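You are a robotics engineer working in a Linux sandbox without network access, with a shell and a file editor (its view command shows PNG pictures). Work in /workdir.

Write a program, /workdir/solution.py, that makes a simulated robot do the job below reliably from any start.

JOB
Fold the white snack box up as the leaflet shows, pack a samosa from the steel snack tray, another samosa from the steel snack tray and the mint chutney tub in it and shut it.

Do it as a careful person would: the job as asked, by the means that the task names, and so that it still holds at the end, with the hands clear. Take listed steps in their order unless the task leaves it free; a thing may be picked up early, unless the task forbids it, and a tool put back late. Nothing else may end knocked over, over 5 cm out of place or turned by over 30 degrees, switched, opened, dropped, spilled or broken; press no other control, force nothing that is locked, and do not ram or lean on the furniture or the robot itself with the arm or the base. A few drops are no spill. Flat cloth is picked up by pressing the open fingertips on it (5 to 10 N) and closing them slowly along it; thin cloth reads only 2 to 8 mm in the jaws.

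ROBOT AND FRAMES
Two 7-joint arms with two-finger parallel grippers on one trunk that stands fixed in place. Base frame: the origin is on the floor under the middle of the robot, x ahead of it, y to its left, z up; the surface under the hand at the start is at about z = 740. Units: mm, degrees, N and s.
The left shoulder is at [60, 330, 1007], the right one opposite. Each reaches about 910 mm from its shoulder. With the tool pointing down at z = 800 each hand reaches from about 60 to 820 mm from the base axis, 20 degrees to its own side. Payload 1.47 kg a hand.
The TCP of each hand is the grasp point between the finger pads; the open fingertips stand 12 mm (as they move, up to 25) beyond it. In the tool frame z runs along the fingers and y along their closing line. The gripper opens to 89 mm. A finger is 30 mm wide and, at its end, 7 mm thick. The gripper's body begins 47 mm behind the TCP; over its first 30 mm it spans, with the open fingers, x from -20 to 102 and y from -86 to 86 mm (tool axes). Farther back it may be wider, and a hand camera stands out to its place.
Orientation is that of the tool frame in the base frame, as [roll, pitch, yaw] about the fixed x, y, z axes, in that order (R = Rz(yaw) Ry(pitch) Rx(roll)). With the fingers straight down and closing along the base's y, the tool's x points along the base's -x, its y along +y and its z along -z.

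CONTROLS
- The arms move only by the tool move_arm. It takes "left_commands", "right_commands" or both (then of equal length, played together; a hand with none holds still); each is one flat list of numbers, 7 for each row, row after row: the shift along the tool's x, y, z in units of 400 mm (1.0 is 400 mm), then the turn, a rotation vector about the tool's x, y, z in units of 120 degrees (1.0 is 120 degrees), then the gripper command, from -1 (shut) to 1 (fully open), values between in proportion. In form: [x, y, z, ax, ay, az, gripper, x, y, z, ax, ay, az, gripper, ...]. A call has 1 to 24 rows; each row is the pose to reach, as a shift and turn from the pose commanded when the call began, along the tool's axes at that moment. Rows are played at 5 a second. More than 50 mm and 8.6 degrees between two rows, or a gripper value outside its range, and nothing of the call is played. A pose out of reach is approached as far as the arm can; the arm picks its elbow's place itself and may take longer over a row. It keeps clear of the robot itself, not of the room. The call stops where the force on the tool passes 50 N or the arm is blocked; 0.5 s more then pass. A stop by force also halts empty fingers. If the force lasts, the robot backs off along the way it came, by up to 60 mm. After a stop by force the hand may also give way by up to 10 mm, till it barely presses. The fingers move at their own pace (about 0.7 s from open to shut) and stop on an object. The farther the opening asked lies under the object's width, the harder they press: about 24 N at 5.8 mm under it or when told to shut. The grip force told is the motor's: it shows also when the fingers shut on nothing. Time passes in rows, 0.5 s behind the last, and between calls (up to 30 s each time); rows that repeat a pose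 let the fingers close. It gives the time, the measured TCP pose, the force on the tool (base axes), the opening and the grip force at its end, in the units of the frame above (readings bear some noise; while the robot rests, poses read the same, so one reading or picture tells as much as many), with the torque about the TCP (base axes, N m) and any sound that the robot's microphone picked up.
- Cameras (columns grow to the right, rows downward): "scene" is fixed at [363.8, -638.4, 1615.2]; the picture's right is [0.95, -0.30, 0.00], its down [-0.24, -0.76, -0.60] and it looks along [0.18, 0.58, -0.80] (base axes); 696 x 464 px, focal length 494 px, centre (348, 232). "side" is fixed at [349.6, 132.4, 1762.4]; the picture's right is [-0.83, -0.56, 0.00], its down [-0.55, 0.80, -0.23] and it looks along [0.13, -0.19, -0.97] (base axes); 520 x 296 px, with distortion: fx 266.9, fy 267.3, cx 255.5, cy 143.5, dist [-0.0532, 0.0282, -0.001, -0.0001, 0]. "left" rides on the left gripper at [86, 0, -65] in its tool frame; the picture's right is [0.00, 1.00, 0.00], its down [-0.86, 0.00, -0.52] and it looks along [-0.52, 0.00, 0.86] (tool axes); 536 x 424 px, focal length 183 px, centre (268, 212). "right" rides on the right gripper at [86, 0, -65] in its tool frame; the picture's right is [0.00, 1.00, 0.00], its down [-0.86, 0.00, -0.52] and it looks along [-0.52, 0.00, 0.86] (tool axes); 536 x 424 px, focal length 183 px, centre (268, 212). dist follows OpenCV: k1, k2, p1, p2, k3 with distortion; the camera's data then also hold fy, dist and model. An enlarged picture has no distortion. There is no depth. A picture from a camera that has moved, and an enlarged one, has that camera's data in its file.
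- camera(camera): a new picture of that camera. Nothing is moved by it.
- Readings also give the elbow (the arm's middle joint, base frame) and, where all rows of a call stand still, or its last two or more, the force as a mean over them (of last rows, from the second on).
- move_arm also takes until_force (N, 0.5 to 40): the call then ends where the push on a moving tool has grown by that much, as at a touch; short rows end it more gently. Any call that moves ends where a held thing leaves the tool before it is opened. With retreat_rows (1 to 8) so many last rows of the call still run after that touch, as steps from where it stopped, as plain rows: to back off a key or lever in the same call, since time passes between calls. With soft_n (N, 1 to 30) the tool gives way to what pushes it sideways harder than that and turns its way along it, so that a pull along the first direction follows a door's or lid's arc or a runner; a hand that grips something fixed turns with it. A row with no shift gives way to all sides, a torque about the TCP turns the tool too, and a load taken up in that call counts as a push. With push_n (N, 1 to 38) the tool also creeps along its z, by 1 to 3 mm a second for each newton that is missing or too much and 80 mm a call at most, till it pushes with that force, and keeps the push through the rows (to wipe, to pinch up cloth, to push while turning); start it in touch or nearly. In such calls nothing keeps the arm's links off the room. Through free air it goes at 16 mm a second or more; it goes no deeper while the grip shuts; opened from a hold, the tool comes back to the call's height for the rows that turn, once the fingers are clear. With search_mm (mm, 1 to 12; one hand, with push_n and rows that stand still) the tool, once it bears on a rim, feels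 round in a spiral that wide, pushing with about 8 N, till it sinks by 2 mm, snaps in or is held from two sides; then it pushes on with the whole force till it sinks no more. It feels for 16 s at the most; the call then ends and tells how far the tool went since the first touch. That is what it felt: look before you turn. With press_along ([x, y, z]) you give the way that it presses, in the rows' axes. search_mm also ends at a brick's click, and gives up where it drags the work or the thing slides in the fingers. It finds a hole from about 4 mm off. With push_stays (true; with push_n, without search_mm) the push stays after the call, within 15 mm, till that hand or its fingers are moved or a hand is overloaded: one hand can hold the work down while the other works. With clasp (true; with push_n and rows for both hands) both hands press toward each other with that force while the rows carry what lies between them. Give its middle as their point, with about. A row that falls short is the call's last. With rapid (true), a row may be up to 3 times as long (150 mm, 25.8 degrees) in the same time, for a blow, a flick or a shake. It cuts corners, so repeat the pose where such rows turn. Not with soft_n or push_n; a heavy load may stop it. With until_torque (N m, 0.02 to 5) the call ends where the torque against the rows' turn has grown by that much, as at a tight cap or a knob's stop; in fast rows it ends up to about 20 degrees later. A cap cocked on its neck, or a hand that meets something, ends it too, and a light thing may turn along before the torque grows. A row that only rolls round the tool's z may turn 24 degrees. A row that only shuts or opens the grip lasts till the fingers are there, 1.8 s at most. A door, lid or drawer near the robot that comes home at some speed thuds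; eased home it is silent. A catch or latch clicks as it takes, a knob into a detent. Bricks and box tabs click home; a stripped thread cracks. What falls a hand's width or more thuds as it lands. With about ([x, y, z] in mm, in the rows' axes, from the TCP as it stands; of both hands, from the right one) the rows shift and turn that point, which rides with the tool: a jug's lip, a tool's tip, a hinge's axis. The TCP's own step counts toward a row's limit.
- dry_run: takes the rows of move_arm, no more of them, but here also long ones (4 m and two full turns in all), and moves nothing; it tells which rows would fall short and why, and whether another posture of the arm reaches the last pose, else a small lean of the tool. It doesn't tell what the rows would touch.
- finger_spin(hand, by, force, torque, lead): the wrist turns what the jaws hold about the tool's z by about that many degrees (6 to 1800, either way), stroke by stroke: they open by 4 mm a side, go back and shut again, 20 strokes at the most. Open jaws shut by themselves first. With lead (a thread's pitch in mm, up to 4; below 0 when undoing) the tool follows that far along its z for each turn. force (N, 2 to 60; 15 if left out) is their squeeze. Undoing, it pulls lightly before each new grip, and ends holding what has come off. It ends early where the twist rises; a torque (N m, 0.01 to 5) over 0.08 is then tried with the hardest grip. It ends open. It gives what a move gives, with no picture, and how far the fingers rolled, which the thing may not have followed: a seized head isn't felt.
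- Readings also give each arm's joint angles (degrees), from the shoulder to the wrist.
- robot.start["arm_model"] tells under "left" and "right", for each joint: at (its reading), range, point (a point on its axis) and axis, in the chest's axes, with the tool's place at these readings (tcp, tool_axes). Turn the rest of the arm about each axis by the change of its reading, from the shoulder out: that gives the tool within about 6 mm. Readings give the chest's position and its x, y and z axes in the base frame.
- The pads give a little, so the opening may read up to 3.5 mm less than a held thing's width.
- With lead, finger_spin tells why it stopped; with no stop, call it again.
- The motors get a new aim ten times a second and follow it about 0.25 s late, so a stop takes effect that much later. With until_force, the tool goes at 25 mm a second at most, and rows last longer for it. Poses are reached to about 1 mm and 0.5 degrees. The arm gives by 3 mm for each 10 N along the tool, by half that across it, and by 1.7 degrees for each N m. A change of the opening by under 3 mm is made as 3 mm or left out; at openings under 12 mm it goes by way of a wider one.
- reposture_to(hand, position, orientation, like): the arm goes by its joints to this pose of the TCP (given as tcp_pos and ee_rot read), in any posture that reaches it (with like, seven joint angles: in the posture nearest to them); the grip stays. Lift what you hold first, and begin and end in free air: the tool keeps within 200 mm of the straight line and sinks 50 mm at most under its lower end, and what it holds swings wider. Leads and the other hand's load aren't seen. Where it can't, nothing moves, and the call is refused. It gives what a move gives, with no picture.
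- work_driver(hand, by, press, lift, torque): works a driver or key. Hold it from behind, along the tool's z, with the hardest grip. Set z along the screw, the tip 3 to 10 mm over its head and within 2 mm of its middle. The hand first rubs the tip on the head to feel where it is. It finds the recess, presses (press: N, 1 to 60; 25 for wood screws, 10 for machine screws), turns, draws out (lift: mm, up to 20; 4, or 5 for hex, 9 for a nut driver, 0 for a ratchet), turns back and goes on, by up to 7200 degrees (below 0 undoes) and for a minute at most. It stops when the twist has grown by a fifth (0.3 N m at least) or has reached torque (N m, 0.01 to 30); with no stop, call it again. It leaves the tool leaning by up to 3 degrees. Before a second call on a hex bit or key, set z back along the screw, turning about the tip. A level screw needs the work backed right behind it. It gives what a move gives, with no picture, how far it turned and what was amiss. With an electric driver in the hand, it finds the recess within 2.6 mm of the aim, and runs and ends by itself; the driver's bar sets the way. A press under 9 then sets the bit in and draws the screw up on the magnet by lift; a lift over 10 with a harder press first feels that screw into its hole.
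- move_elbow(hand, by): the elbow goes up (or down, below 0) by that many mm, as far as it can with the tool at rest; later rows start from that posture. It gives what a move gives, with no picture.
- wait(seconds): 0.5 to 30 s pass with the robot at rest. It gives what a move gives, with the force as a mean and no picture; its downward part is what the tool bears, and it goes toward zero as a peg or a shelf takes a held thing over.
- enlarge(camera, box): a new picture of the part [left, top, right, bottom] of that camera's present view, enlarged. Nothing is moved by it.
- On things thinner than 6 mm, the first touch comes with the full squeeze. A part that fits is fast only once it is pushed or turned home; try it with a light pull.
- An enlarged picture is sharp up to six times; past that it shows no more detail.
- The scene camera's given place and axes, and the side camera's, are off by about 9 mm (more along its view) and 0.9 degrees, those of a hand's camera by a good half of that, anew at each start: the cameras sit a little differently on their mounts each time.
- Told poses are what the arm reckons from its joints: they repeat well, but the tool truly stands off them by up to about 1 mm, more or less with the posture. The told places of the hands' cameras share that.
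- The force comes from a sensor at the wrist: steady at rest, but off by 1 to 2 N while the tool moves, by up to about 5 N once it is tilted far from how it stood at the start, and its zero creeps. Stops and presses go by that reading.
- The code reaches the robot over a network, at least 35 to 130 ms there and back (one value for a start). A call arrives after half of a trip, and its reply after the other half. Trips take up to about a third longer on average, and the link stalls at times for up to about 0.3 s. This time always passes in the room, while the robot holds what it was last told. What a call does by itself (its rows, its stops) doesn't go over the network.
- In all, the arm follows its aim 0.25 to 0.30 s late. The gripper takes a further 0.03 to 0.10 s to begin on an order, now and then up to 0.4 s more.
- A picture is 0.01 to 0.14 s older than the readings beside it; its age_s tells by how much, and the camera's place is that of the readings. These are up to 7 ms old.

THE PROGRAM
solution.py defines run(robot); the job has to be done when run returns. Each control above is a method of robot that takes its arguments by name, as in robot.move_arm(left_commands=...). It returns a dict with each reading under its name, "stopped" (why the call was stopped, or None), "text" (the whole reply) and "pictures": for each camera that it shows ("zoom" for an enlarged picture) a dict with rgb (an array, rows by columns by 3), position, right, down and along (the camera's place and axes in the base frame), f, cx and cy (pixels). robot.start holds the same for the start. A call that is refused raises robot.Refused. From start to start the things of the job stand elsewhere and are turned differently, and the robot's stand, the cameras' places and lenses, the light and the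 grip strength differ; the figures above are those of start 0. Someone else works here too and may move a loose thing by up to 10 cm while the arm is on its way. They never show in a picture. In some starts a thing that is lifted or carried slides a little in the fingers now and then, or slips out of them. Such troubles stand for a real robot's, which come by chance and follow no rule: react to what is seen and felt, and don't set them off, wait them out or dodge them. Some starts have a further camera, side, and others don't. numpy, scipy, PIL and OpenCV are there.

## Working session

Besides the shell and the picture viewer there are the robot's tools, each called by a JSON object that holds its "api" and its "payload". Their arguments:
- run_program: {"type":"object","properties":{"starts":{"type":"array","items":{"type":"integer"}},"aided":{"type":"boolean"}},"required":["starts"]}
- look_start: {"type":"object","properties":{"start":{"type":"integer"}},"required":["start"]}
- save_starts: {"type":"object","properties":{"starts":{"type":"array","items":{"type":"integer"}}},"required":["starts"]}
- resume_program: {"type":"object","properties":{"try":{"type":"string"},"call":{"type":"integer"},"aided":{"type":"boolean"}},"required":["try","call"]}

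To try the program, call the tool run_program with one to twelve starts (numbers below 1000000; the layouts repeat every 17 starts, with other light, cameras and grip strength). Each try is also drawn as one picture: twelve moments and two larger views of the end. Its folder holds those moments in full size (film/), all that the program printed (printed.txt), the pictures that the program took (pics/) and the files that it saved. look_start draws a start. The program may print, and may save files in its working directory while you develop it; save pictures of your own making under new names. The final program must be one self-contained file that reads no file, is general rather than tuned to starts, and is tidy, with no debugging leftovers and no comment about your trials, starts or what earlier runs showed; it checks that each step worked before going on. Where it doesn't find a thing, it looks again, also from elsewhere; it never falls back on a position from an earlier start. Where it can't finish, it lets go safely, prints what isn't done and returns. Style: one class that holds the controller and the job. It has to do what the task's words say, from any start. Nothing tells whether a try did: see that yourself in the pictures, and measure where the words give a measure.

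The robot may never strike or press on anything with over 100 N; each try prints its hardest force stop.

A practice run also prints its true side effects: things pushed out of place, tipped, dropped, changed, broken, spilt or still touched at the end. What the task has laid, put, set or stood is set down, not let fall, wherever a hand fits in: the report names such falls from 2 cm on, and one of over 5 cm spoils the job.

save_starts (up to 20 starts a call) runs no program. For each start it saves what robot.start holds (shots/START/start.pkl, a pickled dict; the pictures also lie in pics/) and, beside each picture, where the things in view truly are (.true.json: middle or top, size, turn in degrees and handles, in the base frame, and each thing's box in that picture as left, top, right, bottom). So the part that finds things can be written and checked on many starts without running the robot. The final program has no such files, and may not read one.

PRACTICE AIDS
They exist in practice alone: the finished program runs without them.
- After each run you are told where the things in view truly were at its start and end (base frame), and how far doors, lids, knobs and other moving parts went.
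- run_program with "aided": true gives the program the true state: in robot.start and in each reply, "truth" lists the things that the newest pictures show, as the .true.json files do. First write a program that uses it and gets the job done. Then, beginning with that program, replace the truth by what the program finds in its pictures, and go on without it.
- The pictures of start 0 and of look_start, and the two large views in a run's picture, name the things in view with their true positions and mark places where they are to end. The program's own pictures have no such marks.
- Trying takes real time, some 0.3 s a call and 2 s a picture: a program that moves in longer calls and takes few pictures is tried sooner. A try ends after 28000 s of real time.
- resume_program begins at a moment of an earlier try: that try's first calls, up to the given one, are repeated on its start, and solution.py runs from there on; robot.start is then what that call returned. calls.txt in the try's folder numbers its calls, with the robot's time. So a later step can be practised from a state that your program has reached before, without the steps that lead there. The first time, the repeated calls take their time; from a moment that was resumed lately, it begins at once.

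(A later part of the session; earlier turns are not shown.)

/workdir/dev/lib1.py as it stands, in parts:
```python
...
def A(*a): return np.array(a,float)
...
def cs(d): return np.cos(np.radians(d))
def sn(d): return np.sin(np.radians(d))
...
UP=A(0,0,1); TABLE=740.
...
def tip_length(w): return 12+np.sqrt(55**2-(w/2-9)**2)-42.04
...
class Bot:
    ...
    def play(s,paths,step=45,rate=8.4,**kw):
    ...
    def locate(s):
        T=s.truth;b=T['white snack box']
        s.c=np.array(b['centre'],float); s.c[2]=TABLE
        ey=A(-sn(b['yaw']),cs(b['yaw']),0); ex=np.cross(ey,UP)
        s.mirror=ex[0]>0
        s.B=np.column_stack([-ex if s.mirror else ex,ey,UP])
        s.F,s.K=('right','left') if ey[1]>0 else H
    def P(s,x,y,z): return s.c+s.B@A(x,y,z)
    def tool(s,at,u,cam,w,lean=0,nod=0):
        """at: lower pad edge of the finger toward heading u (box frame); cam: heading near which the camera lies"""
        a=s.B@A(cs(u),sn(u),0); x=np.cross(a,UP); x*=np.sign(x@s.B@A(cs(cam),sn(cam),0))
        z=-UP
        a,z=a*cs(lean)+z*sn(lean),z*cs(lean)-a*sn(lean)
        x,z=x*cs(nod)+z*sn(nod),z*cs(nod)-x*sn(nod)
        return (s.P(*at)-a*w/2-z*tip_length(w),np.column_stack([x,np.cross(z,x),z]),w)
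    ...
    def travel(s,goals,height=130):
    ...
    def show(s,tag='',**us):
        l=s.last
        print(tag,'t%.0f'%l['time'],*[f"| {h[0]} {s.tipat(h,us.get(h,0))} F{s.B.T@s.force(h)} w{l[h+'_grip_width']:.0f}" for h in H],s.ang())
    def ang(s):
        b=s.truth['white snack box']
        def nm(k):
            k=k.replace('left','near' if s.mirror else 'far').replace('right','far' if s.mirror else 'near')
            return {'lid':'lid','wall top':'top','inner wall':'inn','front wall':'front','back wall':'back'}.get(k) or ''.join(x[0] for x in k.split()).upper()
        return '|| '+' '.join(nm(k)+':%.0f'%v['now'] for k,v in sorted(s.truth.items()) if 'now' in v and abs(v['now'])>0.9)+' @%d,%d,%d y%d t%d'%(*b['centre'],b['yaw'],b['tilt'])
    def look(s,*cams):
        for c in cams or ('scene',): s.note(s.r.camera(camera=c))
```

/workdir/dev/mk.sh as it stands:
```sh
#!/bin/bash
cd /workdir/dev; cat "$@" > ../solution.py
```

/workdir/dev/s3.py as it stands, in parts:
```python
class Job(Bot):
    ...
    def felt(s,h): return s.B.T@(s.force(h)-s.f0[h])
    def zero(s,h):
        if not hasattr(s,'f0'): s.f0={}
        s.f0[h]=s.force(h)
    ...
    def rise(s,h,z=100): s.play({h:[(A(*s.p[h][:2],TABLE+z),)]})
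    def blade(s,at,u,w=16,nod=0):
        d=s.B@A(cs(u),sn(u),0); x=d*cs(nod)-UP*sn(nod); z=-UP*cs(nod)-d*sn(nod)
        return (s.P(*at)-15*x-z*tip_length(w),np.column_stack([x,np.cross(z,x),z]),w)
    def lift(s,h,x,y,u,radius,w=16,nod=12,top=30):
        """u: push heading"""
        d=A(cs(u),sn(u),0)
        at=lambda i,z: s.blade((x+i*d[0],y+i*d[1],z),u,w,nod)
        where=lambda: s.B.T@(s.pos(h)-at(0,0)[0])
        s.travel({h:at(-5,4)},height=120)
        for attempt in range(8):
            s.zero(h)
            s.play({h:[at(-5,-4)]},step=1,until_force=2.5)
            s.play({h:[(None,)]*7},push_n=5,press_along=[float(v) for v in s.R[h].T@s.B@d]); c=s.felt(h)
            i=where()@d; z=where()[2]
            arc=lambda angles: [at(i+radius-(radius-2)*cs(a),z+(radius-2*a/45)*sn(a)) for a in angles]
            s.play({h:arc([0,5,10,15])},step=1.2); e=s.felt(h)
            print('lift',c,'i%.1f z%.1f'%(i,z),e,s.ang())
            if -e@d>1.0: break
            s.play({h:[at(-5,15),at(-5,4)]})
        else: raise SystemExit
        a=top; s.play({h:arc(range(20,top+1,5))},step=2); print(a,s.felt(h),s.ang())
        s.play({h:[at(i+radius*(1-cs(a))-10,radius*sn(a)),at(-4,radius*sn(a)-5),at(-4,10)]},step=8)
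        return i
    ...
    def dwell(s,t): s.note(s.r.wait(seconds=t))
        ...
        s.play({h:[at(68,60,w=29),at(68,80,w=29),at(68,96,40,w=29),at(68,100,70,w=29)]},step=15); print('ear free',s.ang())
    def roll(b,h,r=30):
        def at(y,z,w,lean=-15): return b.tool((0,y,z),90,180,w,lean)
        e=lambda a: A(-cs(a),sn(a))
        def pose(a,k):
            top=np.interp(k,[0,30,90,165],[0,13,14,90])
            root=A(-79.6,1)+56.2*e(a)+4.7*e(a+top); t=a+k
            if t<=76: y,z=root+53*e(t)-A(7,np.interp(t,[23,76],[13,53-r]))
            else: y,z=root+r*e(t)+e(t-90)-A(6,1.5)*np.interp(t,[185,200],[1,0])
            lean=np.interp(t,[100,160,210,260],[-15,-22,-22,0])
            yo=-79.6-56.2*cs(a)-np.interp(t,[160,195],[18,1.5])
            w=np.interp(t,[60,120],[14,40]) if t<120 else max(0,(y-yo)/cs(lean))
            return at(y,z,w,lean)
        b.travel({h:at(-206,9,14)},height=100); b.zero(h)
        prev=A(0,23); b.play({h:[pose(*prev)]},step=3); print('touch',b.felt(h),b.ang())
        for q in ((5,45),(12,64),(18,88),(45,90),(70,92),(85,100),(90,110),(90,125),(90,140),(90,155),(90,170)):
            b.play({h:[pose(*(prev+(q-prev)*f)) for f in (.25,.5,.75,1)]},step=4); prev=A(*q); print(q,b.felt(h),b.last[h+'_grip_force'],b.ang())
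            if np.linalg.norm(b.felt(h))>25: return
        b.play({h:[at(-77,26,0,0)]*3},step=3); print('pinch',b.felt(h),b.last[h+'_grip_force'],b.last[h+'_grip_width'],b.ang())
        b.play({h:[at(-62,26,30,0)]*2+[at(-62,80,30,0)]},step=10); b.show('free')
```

```bash
cd /workdir; head -20 runs/046_start8/printed.txt
```

```text
hold t17 | l [ 22.2 -54.3   2.2] F[ 0.9 -0.8 23.2] w48 | r [  0.2 210.  110.3] F[-0.1 -0.  -0.1] w40 ||  @408,-139,741 y172 t0
lift [ 5.4 -0.6  1.9] i0.2 z0.5 [ 5.9 -1.4 -0.7] || NS:13 @409,-140,741 y172 t0
30 [7.  0.7 1. ] || NS:28 @409,-140,741 y173 t0
50 [3.9 0.5 2.5] || NS:56 @411,-140,741 y173 t0
side top [ 5.  -0.5  4.1] || NBE:-71 NFE:-71 NS:161 @413,-140,741 y173 t0
side free || NBE:-38 NFE:-38 NS:93 @413,-140,741 y173 t0
lift [-4.7  0.1  0.1] i0.2 z1.5 [-7.   1.5 -0.4] || FS:15 NBE:-38 NFE:-38 NS:93 @412,-139,741 y173 t0
30 [-0.2  0.7 -0.1] || FS:2 NBE:-38 NFE:-38 NS:93 @412,-139,741 y173 t0
50 [-8.8  2.2  6.9] || FS:52 NBE:-38 NFE:-38 NS:93 @411,-139,741 y173 t0
side top [-5.9  1.4  5.3] || FBE:-51 FFE:-51 FS:156 NBE:-38 NFE:-38 NS:93 @407,-141,741 y171 t0
side free || FBE:-22 FFE:-22 FS:90 NBE:-38 NFE:-38 NS:93 @407,-141,741 y171 t0
ear 45 [-0.6  0.9  0.5] || FBE:53 FFE:-22 FS:91 NBE:-38 NFE:-38 NS:93 @407,-141,741 y171 t0
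ear top [-0.2 -0.   0.3] || FBE:153 FFE:-22 FS:92 NBE:-38 NFE:-38 NS:93 @407,-141,741 y171 t0
ear free || FBE:88 FFE:-22 FS:90 NBE:-38 NFE:-38 NS:93 @407,-141,741 y171 t0
ear 45 [ 0.6 -0.   0.2] || FBE:88 FFE:-22 FS:90 NBE:51 NFE:-38 NS:92 @407,-141,741 y171 t0
ear top [-0.2  0.2  0. ] || FBE:88 FFE:-22 FS:90 NBE:153 NFE:-38 NS:90 @407,-141,741 y171 t0
ear free || FBE:88 FFE:-22 FS:90 NBE:89 NFE:-38 NS:90 @407,-141,741 y171 t0
hold t135 | l [  -0.2 -229.3  110.1] F[ 0.3 -0.2 -0.2] w42 | r [22.6 54.7  1.8] F[ 1.7  0.3 23.5] w48 || FBE:88 FFE:-22 FS:90 NBE:89 NFE:-38 NS:90 @406,-139,741 y171 t0
ear 45 [-1.2 -0.5 -0.3] || FBE:88 FFE:52 FS:91 NBE:89 NFE:-38 NS:90 @406,-139,741 y171 t0
ear top [-0.4  0.1  0.1] || FBE:88 FFE:153 FS:91 NBE:88 NFE:-38 NS:90 @406,-139,741 y171 t0
```

```bash
cd /workdir; tail -24 runs/046_start8/calls.txt; tail -18 runs/045_start8/calls.txt; ls runs/046_start8/film; python - <<'E'
from PIL import Image
import glob
fs=sorted(glob.glob('/workdir/runs/046_start8/film/*.png'))[-3:]
W=Image.new('RGB',(1500,500))
for i,f in enumerate(fs): W.paste(Image.open(f).crop((220,120,420,320)).resize((500,500),Image.LANCZOS),(500*i,0))
W.save('/workdir/v/a.png')
E
```

```text
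80 184.2 s move_arm
81 187.6 s move_arm
82 190.8 s move_arm
83 193.4 s move_arm
84 193.5 s camera
85 193.6 s camera
86 197.4 s move_arm
87 199.4 s move_arm
88 201.6 s move_arm
89 204.4 s move_arm
90 206.2 s move_arm
91 208.8 s move_arm
92 211.0 s move_arm
93 213.8 s move_arm
94 215.2 s move_arm
95 216.7 s move_arm
96 218.6 s move_arm
97 220.6 s move_arm
98 222.0 s move_arm
99 223.4 s move_arm
100 226.1 s move_arm
101 226.2 s camera
102 226.2 s camera
103 226.3 s camera
87 191.9 s move_arm
88 192.0 s camera
89 192.1 s camera
90 195.9 s move_arm
91 197.3 s move_arm
92 199.6 s move_arm
93 201.8 s move_arm
94 203.6 s move_arm
95 206.2 s move_arm
96 209.0 s move_arm
97 211.2 s move_arm
98 212.6 s move_arm
99 214.0 s move_arm
100 215.5 s move_arm
101 217.4 s move_arm
102 217.5 s camera
103 217.6 s camera
104 217.7 s camera
00_0s.png
01_17s.png
02_33s.png
03_55s.png
04_74s.png
05_99s.png
06_116s.png
07_131s.png
08_152s.png
09_180s.png
10_204s.png
11_226s.png
```

View /workdir/v/a.png

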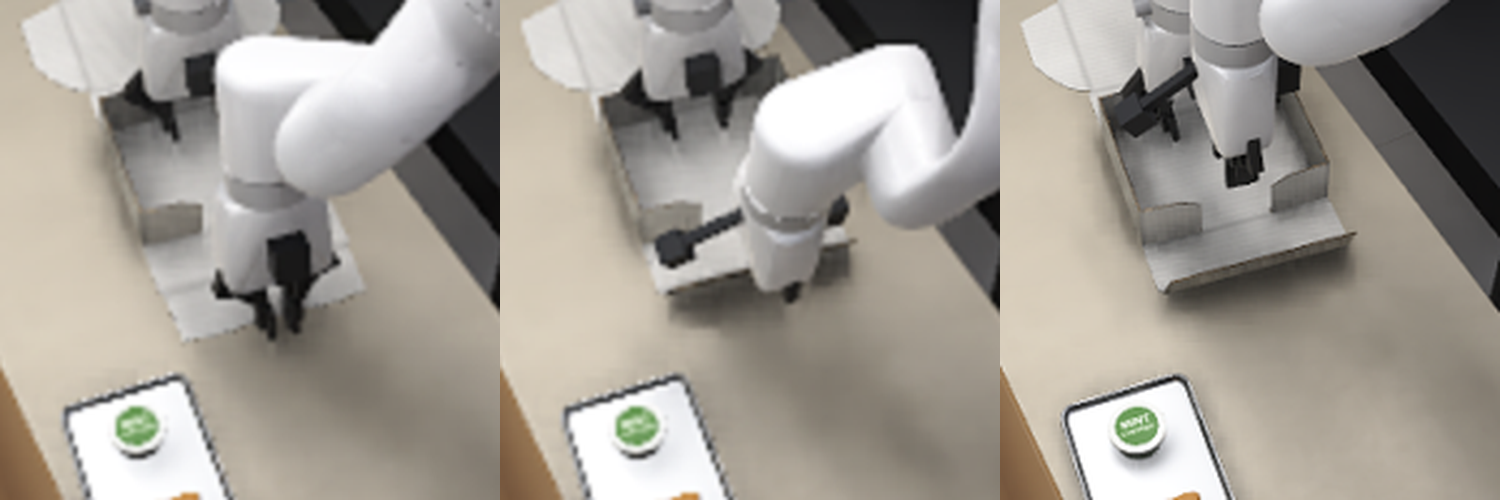

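```bash
cd /workdir/dev; sed -n 68,82p ../runs/046_start8/calls.txt; python - <<'E'
s=open('s3.py').read()
s=s.replace("""    def blade(s,at,u,w=16,nod=0):
        d=s.B@A(cs(u),sn(u),0); x=d*cs(nod)-UP*sn(nod); z=-UP*cs(nod)-d*sn(nod)
        return (s.P(*at)-15*x-z*tip_length(w),np.column_stack([x,np.cross(z,x),z]),w)""","""    def blade(s,at,u,w=16,nod=0,cam=1):
        d=s.B@A(cs(u),sn(u),0); x=d*cs(nod)-UP*sn(nod); z=-UP*cs(nod)-d*sn(nod)
        return (s.P(*at)-15*x-z*tip_length(w),np.column_stack([cam*x,np.cross(z,cam*x),z]),w)""")
s=s.replace("w=16,nod=12,top=30):","w=16,nod=12,top=30,cam=1):").replace("y+i*d[1],z),u,w,nod)","y+i*d[1],z),u,w,nod,cam)")
i=s.index("    def roll(")
s=s[:i]+'''    def hook(s,a,k,r):
        e=lambda a: A(-cs(a),sn(a))
        top=np.interp(k,[0,30,90,165],[0,13,14,90])
        return A(-79.6,1)+56.2*e(a)+4.7*e(a+top)+r*e(a+k)+e(a+k-90)
    def front(b,h):
        i=b.lift(h,0,-193.5,90,56,top=60,cam=-1); b.show('lifted')
        at=lambda y,z: b.blade((0,y+i,z),90,cam=-1)
        b.play({h:[at(-198,8)]},step=8)
        b.play({h:[at(*(b.hook(0,k,53)-A(.5,14))) for k in range(25,76,10)]},step=3); print('75',b.felt(h),b.ang())
        prev=A(0,75)
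        for q in ((5,90),(40,92),(78,92)):
            b.play({h:[at(*b.hook(*(prev+(q-prev)*f),39)) for f in (.25,.5,.75,1)]},step=5); prev=A(*q); print(q,b.felt(h),b.ang())
        b.dwell(3)
        b.play({h:[at(-75,80),at(-110,85),at(-150,75)]},step=10); b.show('free')
    def roll(b,h,r=32):
        def at(y,z,w,lean=-15): return b.tool((0,y,z),90,180,w,lean)
        def pose(a,k):
            t=a+k; y,z=b.hook(a,k,r)-A(6,1.5)*np.interp(t,[185,200],[1,0])
            lean=np.interp(t,[210,260],[-20,0])
            yo=-79.6-56.2*cs(a)-np.interp(t,[160,195],[18,1.5])
            return at(y,z,40 if t<120 else max(0,(y-yo)/cs(lean)),lean)
        b.travel({h:at(-160,74,40,-20)},height=100); b.zero(h)
        prev=A(44,51); b.play({h:[pose(*prev)]},step=6); print('touch',b.felt(h),b.ang())
        for q in ((60,75),(75,92),(85,100),(90,110),(90,125),(90,140),(90,155),(90,170)):
            b.play({h:[pose(*(prev+(q-prev)*f)) for f in (.25,.5,.75,1)]},step=4); prev=A(*q); print(q,b.felt(h),b.last[h+'_grip_force'],b.ang())
            if np.linalg.norm(b.felt(h))>25: return
        b.play({h:[at(-77,24,0,0)]*3},step=3); print('pinch',b.felt(h),b.last[h+'_grip_force'],b.last[h+'_grip_width'],b.ang())
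        b.play({h:[at(-62,24,30,0)]*2+[at(-62,80,30,0)]},step=10); b.show('free')
'''
open('s3.py','w').write(s)
E
cat > e13.py <<'E'
def run(robot):
    b=Job(robot); F,K=b.F,b.K
    b.play({K:[(None,)]*4},push_n=24,push_stays=True); b.look(F,'scene'); b.locate()
    b.front(F); b.look(F,'scene'); b.locate()
    b.roll(F); b.look(F,K,'scene')
E
sh mk.sh lib1.py s3.py e13.py
```

```text
68 156.0 s move_arm
69 158.4 s move_arm
70 162.2 s move_arm
71 166.8 s wait
72 169.8 s move_arm
73 169.9 s camera
74 170.0 s camera
75 171.0 s move_arm
76 175.4 s reposture_to
77 176.7 s move_arm
78 178.3 s move_arm
79 180.3 s move_arm
80 184.2 s move_arm
81 187.6 s move_arm
82 190.8 s move_arm
```

{"api": "resume_program", "payload": {"try": "046_start8", "call": 74, "aided": true}}

```text
start 8: the program ran to its end; ended at 239 s after 36 calls; force stops 0; side effects: snack box is still touched; picture: runs/047_start8/film.png
truly, at the start (base frame, mm): white snack box middle [407.0, -139.0, 741.0], turned 172.0 degrees; samosa middle [629.0, 284.0, 754.0], turned -180.0 degrees; white snack box inside top [407.0, -140.0, 742.0], turned 172.0 degrees; samosa middle [623.0, 200.0, 754.0], turned -130.0 degrees; mint chutney tub middle [605.0, 114.0, 756.0], turned 172.0 degrees; white snack box left side middle [530.0, -155.0, 741.0], turned to 0.0 degrees (shut 90.0, open 0.0); white snack box left back ear middle [516.0, -261.0, 741.0], turned to 0.0 degrees (shut 90.0, open 0.0); white snack box left front ear middle [544.0, -50.0, 741.0], turned to -0.0 degrees (shut 90.0, open 0.0); white snack box back wall middle [393.0, -245.0, 741.0], turned to -0.0 degrees (shut 90.0, open 0.0); white snack box left lid wing middle [492.0, -368.0, 741.0], turned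 to 0.0 degrees (shut 90.0, open 0.0); snack box leaflet middle [807.0, -105.0, 873.0], turned -90.0 degrees; white snack box front wall middle [422.0, -32.0, 741.0], turned to -0.0 degrees (shut 90.0, open 0.0); white snack box lid middle [379.0, -348.0, 741.0], turned to 0.0 degrees (shut 90.0, open 0.0); white snack box wall top middle [426.0, -2.0, 741.0], turned to -0.0 degrees (shut 90.0, open 0.0); steel snack tray middle [617.0, 203.0, 746.0], turned 172.0 degrees; white snack box inner wall middle [430.0, 28.0, 741.0], turned to -0.0 degrees (shut 90.0, open 0.0)
truly, at the end (base frame, mm): white snack box middle [407.0, -140.0, 741.0], turned 171.0 degrees; samosa middle [629.0, 284.0, 754.0], turned -180.0 degrees; white snack box inside top [407.0, -141.0, 742.0], turned 171.0 degrees; samosa middle [623.0, 200.0, 754.0], turned -130.0 degrees; mint chutney tub middle [605.0, 114.0, 756.0], turned 172.0 degrees; white snack box inner wall middle [421.0, -50.0, 802.0], turned to 77.7 degrees (shut 90.0, open 0.0); white snack box back wall middle [391.0, -246.0, 741.0], turned to 0.2 degrees (shut 90.0, open 0.0); white snack box wall top middle [424.0, -26.0, 787.0], turned to 24.9 degrees (shut 90.0, open 0.0); white snack box left back ear middle [461.0, -227.0, 769.0], turned to 88.3 degrees (shut 90.0, open 0.0); white snack box right back ear middle [330.0, -207.0, 768.0], turned to 88.5 degrees (shut 90.0, open 0.0); white snack box front wall middle [422.0, -44.0, 763.0], turned to 51.4 degrees (shut 90.0, open 0.0); white snack box left front ear middle [485.0, -73.0, 769.0], turned to 88.5 degrees (shut 90.0, open 0.0); white snack box right front ear middle [353.0, -53.0, 768.0], turned to 88.7 degrees (shut 90.0, open 0.0); white snack box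 left side middle [502.0, -155.0, 769.0], turned to 90.2 degrees (shut 90.0, open 0.0); white snack box right side middle [312.0, -126.0, 769.0], turned to 90.9 degrees (shut 90.0, open 0.0); white snack box lid middle [375.0, -349.0, 741.0], turned to -0.2 degrees (shut 90.0, open 0.0)
truly, parts that move: white snack box left side turns from 90 (shut) to 0 (open) degrees: 0 at the start, 0 to 155.8 on the way, 90.2 at the end; white snack box left back ear turns from 90 (shut) to 0 (open) degrees: 0 at the start, -50.8 to 153.3 on the way, 88.3 at the end; white snack box left front ear turns from 90 (shut) to 0 (open) degrees: -0 at the start, -50.8 to 153.2 on the way, 88.5 at the end; white snack box back wall turns from 90 (shut) to 0 (open) degrees: -0 at the start, -0 to 0.2 on the way, 0.2 at the end; white snack box left lid wing turns from 90 (shut) to 0 (open) degrees: 0 at the start, 0 to 0 on the way, 0 at the end; white snack box front wall turns from 90 (shut) to 0 (open) degrees: -0 at the start, -0.2 to 90.5 on the way, 51.4 at the end; white snack box lid turns from 90 (shut) to 0 (open) degrees: 0 at the start, -0.2 to 0 on the way, -0.2 at the end; white snack box wall top turns from 90 (shut) to 0 (open) degrees: -0 at the start, -0.4 to 52.5 on the way, 24.9 at the end
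lift [-0.4 -6.   1.3] i-0.5 z0.7 [-0.  -8.3  0.7] || inn:6 FBE:88 FFE:88 FS:90 NBE:88 NFE:89 NS:91 top:6 @407,-140,741 y171 t0
60 [ 2.8 -6.6  8.6] || inn:53 FBE:88 FFE:88 FS:90 NBE:88 NFE:89 NS:91 top:10 @407,-140,741 y171 t0
lifted t190 | l [   7.7 -208.2   12.7] F[0.1 0.4 0.5] w16 | r [22.9 56.7  1.6] F[ 1.   3.3 24.6] w48 || inn:23 FBE:88 FFE:88 FS:90 NBE:88 NFE:89 NS:91 @407,-140,741 y171 t0
75 [-0.5 -2.4  0.6] || front:1 inn:63 FBE:88 FFE:88 FS:90 NBE:88 NFE:89 NS:91 top:12 @407,-140,741 y171 t0
(5, 90) [-0.9 -2.6 -0.1] || front:7 inn:78 FBE:88 FFE:88 FS:90 NBE:88 NFE:89 NS:91 top:12 @407,-140,741 y171 t0
(40, 92) [-0.9 -2.1  0.2] || front:42 inn:81 FBE:88 FFE:88 FS:90 NBE:88 NFE:89 NS:91 top:11 @407,-140,741 y171 t0
(78, 92) [-0.5 -1.6  0.6] || front:79 inn:82 FBE:88 FFE:89 FS:90 NBE:88 NFE:89 NS:91 top:10 @407,-140,741 y171 t0
free t211 | l [   8.4 -162.2   74.7] F[ 0.1  0.  -0.1] w16 | r [22.8 56.5  1.6] F[ 0.9  3.  24.8] w48 || front:42 inn:46 FBE:88 FFE:88 FS:90 NBE:88 NFE:89 NS:91 top:2 @407,-140,741 y171 t0
touch [ 0.4 -0.4  0. ] || front:47 inn:49 FBE:88 FFE:88 FS:90 NBE:88 NFE:89 NS:91 top:2 @407,-140,741 y171 t0
(60, 75) [-0.2 -0.6  0.5] 0.0 || front:65 inn:62 FBE:88 FFE:89 FS:90 NBE:88 NFE:89 NS:91 top:4 @407,-140,741 y171 t0
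(75, 92) [-0.2 -0.6  2.1] 0.4 || front:78 inn:79 FBE:88 FFE:89 FS:90 NBE:88 NFE:89 NS:91 top:8 @407,-140,741 y171 t0
(85, 100) [ 0.6 -0.2  2.3] 0.2 || front:90 inn:90 FBE:88 FFE:90 FS:90 NBE:88 NFE:90 NS:91 top:10 @407,-140,741 y171 t0
(90, 110) [ 0.3 -0.7  2. ] 0.6 || front:90 inn:99 FBE:88 FFE:90 FS:90 NBE:88 NFE:90 NS:91 top:10 @407,-140,741 y171 t0
(90, 125) [0.1 0.1 1.7] 0.1 || front:90 inn:114 FBE:88 FFE:90 FS:90 NBE:88 NFE:90 NS:91 top:10 @407,-140,741 y171 t0
(90, 140) [-0.1 -0.1  3. ] 1.0 || front:88 inn:128 FBE:88 FFE:90 FS:90 NBE:88 NFE:90 NS:91 top:9 @407,-140,741 y171 t0
(90, 155) [0.3 0.5 3.5] 0.9 || front:90 inn:143 FBE:88 FFE:90 FS:90 NBE:88 NFE:90 NS:91 top:9 @407,-140,741 y171 t0
(90, 170) [1.1 2.8 5.3] 5.9 || front:90 inn:138 FBE:88 FFE:90 FS:90 NBE:88 NFE:90 NS:91 top:23 @407,-140,741 y171 t0
pinch [ 1.  -0.5  7.5] 28.2 5.9 || front:90 inn:127 FBE:88 FFE:90 FS:90 NBE:88 NFE:90 NS:91 top:52 @407,-140,741 y171 t0
free t239 | l [  0.  -91.6  80.4] F[0.1 0.  0.3] w30 | r [22.8 55.2  1.5] F[ 0.8  2.4 24.1] w48 || front:51 inn:78 FBE:88 FFE:88 FS:90 NBE:88 NFE:89 NS:91 top:25 @407,-140,741 y171 t0
```

```bash
cd /workdir/dev; grep -n "" ../runs/047_start8/calls.txt | sed -n 75,92p; python - <<'E'
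s=open('s3.py').read()
i=s.index("    def hook(")
s=s[:i]+'''    def hook(s,a,top,inn,r,deep=0):
        e=lambda a: A(-cs(a),sn(a)); t=a+top+inn
        return A(-79.6,1)+56.2*e(a)+4.7*e(a+top)+r*e(t)+(1-deep)*e(t-90)
    def front(b,h,i=None):
        if i is None: i=b.lift(h,0,-193.5,90,56,top=55,cam=-1); b.show('lifted')
        at=lambda y,z,nod=0: b.blade((0,y+i,z),90,nod=nod,cam=-1)
        b.play({h:[at(-198,8)]},step=8)
        b.play({h:[at(*(b.hook(0,k/5,k*.8,53)-A(.5,14))) for k in range(20,61,10)]},step=3); print('60',b.felt(h),b.ang())
        prev=A(0,12,48,39,0,0)
        for q in ((30,12,48,39,0,0),(55,6,35,14,0,0),(90,4,32,12,0,8),(90,14,50,12,2,12),(90,35,48,12,2,12),(90,55,48,12,2,12)):
            b.play({h:[at(*b.hook(*v[:5]),v[5]) for v in [prev+(q-prev)*f for f in (.25,.5,.75,1)]]},step=5); prev=A(*q); print(q,b.felt(h),b.ang())
        b.dwell(3); print(b.felt(h),b.ang())
        b.play({h:[at(-68,72,12),at(-85,80,8),at(-110,85),at(-150,75)]},step=10); b.show('free')
    def roll(b,h,r=32):
        def at(y,z,w,lean=-15): return b.tool((0,y,z),90,180,w,lean)
        def pose(a,top,inn):
            t=a+top+inn; y,z=b.hook(a,top,inn,r)-A(6,1.5)*np.interp(t,[185,200],[1,0])
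            lean=np.interp(t,[210,260],[-20,0])
            yo=-79.6-56.2*cs(a)-np.interp(t,[160,195],[18,1.5])
            return at(y,z,40 if t<120 else max(0,(y-yo)/cs(lean)),lean)
        b.travel({h:at(-145,76,40,-20)},height=100); b.zero(h)
        prev=A(50,28,26); b.play({h:[pose(*prev)]},step=6); print('touch',b.felt(h),b.ang())
        for q in ((65,40,38),(80,48,44),(88,54,48),(90,62,50),(90,75,50),(90,88,52),(90,90,65),(90,90,80)):
            b.play({h:[pose(*(prev+(q-prev)*f)) for f in (.25,.5,.75,1)]},step=4); prev=A(*q); print(q,b.felt(h),b.last[h+'_grip_force'],b.ang())
            if np.linalg.norm(b.felt(h))>25: return
        b.play({h:[at(-77,24,0,0)]*3},step=3); print('pinch',b.felt(h),b.last[h+'_grip_force'],b.last[h+'_grip_width'],b.ang())
        b.play({h:[at(-62,24,30,0)]*2+[at(-62,80,30,0)]},step=10); b.show('free')
'''
open('s3.py','w').write(s)
E
sh mk.sh lib1.py s3.py e13.py
```

```text
75:75 171.4 s move_arm
76:76 171.5 s camera
77:77 171.6 s camera
78:78 173.6 s move_arm
79:79 175.3 s move_arm
80:80 177.3 s move_arm
81:81 181.1 s move_arm
82:82 184.6 s move_arm
83:83 187.8 s move_arm
84:84 190.5 s move_arm
85:85 191.6 s move_arm
86:86 196.9 s move_arm
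87:87 198.5 s move_arm
88:88 201.5 s move_arm
89:89 204.5 s move_arm
90:90 208.1 s wait
91:91 211.1 s move_arm
92:92 211.2 s camera
```

{"api": "resume_program", "payload": {"try": "046_start8", "call": 74, "aided": true}}

```text
start 8: the program ran to its end; ended at 240 s after 38 calls; force stops 0; side effects: snack box is still touched; picture: runs/048_start8/film.png
truly, at the start (base frame, mm): white snack box middle [407.0, -139.0, 741.0], turned 172.0 degrees; samosa middle [629.0, 284.0, 754.0], turned -180.0 degrees; white snack box inside top [407.0, -140.0, 742.0], turned 172.0 degrees; samosa middle [623.0, 200.0, 754.0], turned -130.0 degrees; mint chutney tub middle [605.0, 114.0, 756.0], turned 172.0 degrees; white snack box left side middle [530.0, -155.0, 741.0], turned to 0.0 degrees (shut 90.0, open 0.0); white snack box left back ear middle [516.0, -261.0, 741.0], turned to 0.0 degrees (shut 90.0, open 0.0); white snack box left front ear middle [544.0, -50.0, 741.0], turned to -0.0 degrees (shut 90.0, open 0.0); white snack box back wall middle [393.0, -245.0, 741.0], turned to -0.0 degrees (shut 90.0, open 0.0); white snack box left lid wing middle [492.0, -368.0, 741.0], turned to 0.0 degrees (shut 90.0, open 0.0); snack box leaflet middle [807.0, -105.0, 873.0], turned -90.0 degrees; white snack box front wall middle [422.0, -32.0, 741.0], turned to -0.0 degrees (shut 90.0, open 0.0); white snack box lid middle [379.0, -348.0, 741.0], turned to 0.0 degrees (shut 90.0, open 0.0); white snack box wall top middle [426.0, -2.0, 741.0], turned to -0.0 degrees (shut 90.0, open 0.0); steel snack tray middle [617.0, 203.0, 746.0], turned 172.0 degrees; white snack box inner wall middle [430.0, 28.0, 741.0], turned to -0.0 degrees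 (shut 90.0, open 0.0)
truly, at the end (base frame, mm): white snack box middle [407.0, -140.0, 741.0], turned 171.0 degrees; samosa middle [629.0, 284.0, 754.0], turned -180.0 degrees; white snack box inside top [407.0, -141.0, 742.0], turned 171.0 degrees; samosa middle [623.0, 200.0, 754.0], turned -130.0 degrees; mint chutney tub middle [605.0, 114.0, 756.0], turned 172.0 degrees; white snack box inner wall middle [421.0, -50.0, 801.0], turned to 78.5 degrees (shut 90.0, open 0.0); white snack box back wall middle [391.0, -246.0, 741.0], turned to 0.2 degrees (shut 90.0, open 0.0); white snack box wall top middle [424.0, -26.0, 787.0], turned to 25.5 degrees (shut 90.0, open 0.0); white snack box left back ear middle [461.0, -227.0, 768.0], turned to 88.3 degrees (shut 90.0, open 0.0); white snack box right back ear middle [330.0, -207.0, 768.0], turned to 88.5 degrees (shut 90.0, open 0.0); white snack box front wall middle [422.0, -44.0, 763.0], turned to 51.1 degrees (shut 90.0, open 0.0); white snack box left front ear middle [485.0, -73.0, 769.0], turned to 88.5 degrees (shut 90.0, open 0.0); white snack box right front ear middle [353.0, -53.0, 768.0], turned to 88.7 degrees (shut 90.0, open 0.0); white snack box left side middle [502.0, -154.0, 769.0], turned to 90.3 degrees (shut 90.0, open 0.0); white snack box right side middle [313.0, -125.0, 769.0], turned to 91.0 degrees (shut 90.0, open 0.0); white snack box lid middle [375.0, -349.0, 741.0], turned to -0.2 degrees (shut 90.0, open 0.0)
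truly, parts that move: white snack box left side turns from 90 (shut) to 0 (open) degrees: 0 at the start, 0 to 90.5 on the way, 90.3 at the end; white snack box left back ear turns from 90 (shut) to 0 (open) degrees: 0 at the start, 0 to 88.4 on the way, 88.3 at the end; white snack box left front ear turns from 90 (shut) to 0 (open) degrees: -0 at the start, -0 to 90.1 on the way, 88.5 at the end; white snack box back wall turns from 90 (shut) to 0 (open) degrees: -0 at the start, -0 to 0.2 on the way, 0.2 at the end; white snack box left lid wing turns from 90 (shut) to 0 (open) degrees: 0 at the start, 0 to 0 on the way, 0 at the end; white snack box front wall turns from 90 (shut) to 0 (open) degrees: -0 at the start, -0.2 to 90.5 on the way, 51.1 at the end; white snack box lid turns from 90 (shut) to 0 (open) degrees: 0 at the start, -0.2 to 0 on the way, -0.2 at the end; white snack box wall top turns from 90 (shut) to 0 (open) degrees: -0 at the start, -0.6 to 52.7 on the way, 25.5 at the end
88 NFE:89 NS:91 top:12 @407,-140,741 y171 t0
(30, 12, 48, 39, 0, 0) [-1.  -2.3 -0.4] || front:30 inn:51 FBE:88 FFE:88 FS:90 NBE:88 NFE:89 NS:91 top:11 @407,-140,741 y171 t0
(55, 6, 35, 14, 0, 0) [-0.8 -2.6  0.4] || front:30 inn:79 FBE:88 FFE:88 FS:90 NBE:88 NFE:89 NS:91 top:13 @407,-140,741 y171 t0
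(90, 4, 32, 12, 0, 8) [ 0.  -1.5  0.9] || front:60 inn:84 FBE:88 FFE:89 FS:90 NBE:88 NFE:89 NS:91 top:11 @407,-140,741 y171 t0
(90, 14, 50, 12, 2, 12) [ 0.2 -1.1  1.1] || front:63 inn:94 FBE:88 FFE:89 FS:90 NBE:88 NFE:89 NS:91 top:10 @407,-140,741 y171 t0
(90, 35, 48, 12, 2, 12) [-0.8 -1.   1.2] || front:64 inn:98 FBE:88 FFE:89 FS:90 NBE:88 NFE:89 NS:91 top:10 @407,-140,741 y171 t0
(90, 55, 48, 12, 2, 12) [ 0.4 -1.7  4. ] || front:64 inn:104 FBE:88 FFE:89 FS:90 NBE:88 NFE:89 NS:91 top:10 @407,-140,741 y171 t0
[ 0.2 -1.5  3.8] || front:64 inn:104 FBE:88 FFE:90 FS:90 NBE:88 NFE:89 NS:91 top:10 @407,-140,741 y171 t0
free t214 | l [   7.9 -161.9   75. ] F[ 0.4 -0.   0. ] w16 | r [22.9 56.5  1.8] F[ 0.9  3.1 24.5] w48 || front:34 inn:60 FBE:88 FFE:88 FS:90 NBE:88 NFE:89 NS:91 top:2 @407,-140,741 y171 t0
touch [-0.2 -0.2  0.4] || front:41 inn:70 FBE:88 FFE:88 FS:90 NBE:88 NFE:89 NS:91 top:2 @407,-140,741 y171 t0
(65, 40, 38) [ 0.2 -0.7  0.8] 0.1 || front:56 inn:85 FBE:88 FFE:88 FS:90 NBE:88 NFE:89 NS:91 top:5 @407,-140,741 y171 t0
(80, 48, 44) [-0.2 -0.8  1.2] 0.1 || front:67 inn:98 FBE:88 FFE:89 FS:90 NBE:88 NFE:89 NS:91 top:7 @407,-140,741 y171 t0
(88, 54, 48) [-0.2 -1.2  2.2] 0.5 || front:82 inn:101 FBE:88 FFE:89 FS:90 NBE:88 NFE:89 NS:91 top:8 @407,-140,741 y171 t0
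(90, 62, 50) [-1.2 -0.7  2.2] 1.0 || front:88 inn:104 FBE:88 FFE:90 FS:90 NBE:88 NFE:90 NS:91 top:8 @407,-140,741 y171 t0
(90, 75, 50) [-0.5  0.1  1.9] 0.2 || front:89 inn:116 FBE:88 FFE:90 FS:90 NBE:88 NFE:90 NS:91 top:9 @407,-140,741 y171 t0
(90, 88, 52) [-0.5 -0.5  3.1] 1.7 || front:89 inn:131 FBE:88 FFE:90 FS:90 NBE:88 NFE:90 NS:91 top:9 @407,-140,741 y171 t0
(90, 90, 65) [-0.2  2.1  2.4] 0.7 || front:90 inn:141 FBE:88 FFE:90 FS:90 NBE:88 NFE:90 NS:91 top:8 @407,-140,741 y171 t0
(90, 90, 80) [-0.4  4.9  1.8] 6.2 || front:90 inn:138 FBE:88 FFE:90 FS:90 NBE:88 NFE:90 NS:91 top:25 @407,-140,741 y171 t0
pinch [1.5 1.6 5.2] 16.9 5.9 || front:90 inn:127 FBE:88 FFE:90 FS:90 NBE:88 NFE:90 NS:91 top:53 @407,-140,741 y171 t0
free t239 | l [  0.3 -92.3  79.9] F[ 0.1 -0.1  0.1] w30 | r [23.  55.1  1.8] F[ 0.8  2.2 24. ] w48 || front:51 inn:78 FBE:88 FFE:88 FS:90 NBE:88 NFE:89 NS:91 top:26 @407,-140,741 y171 t0
```

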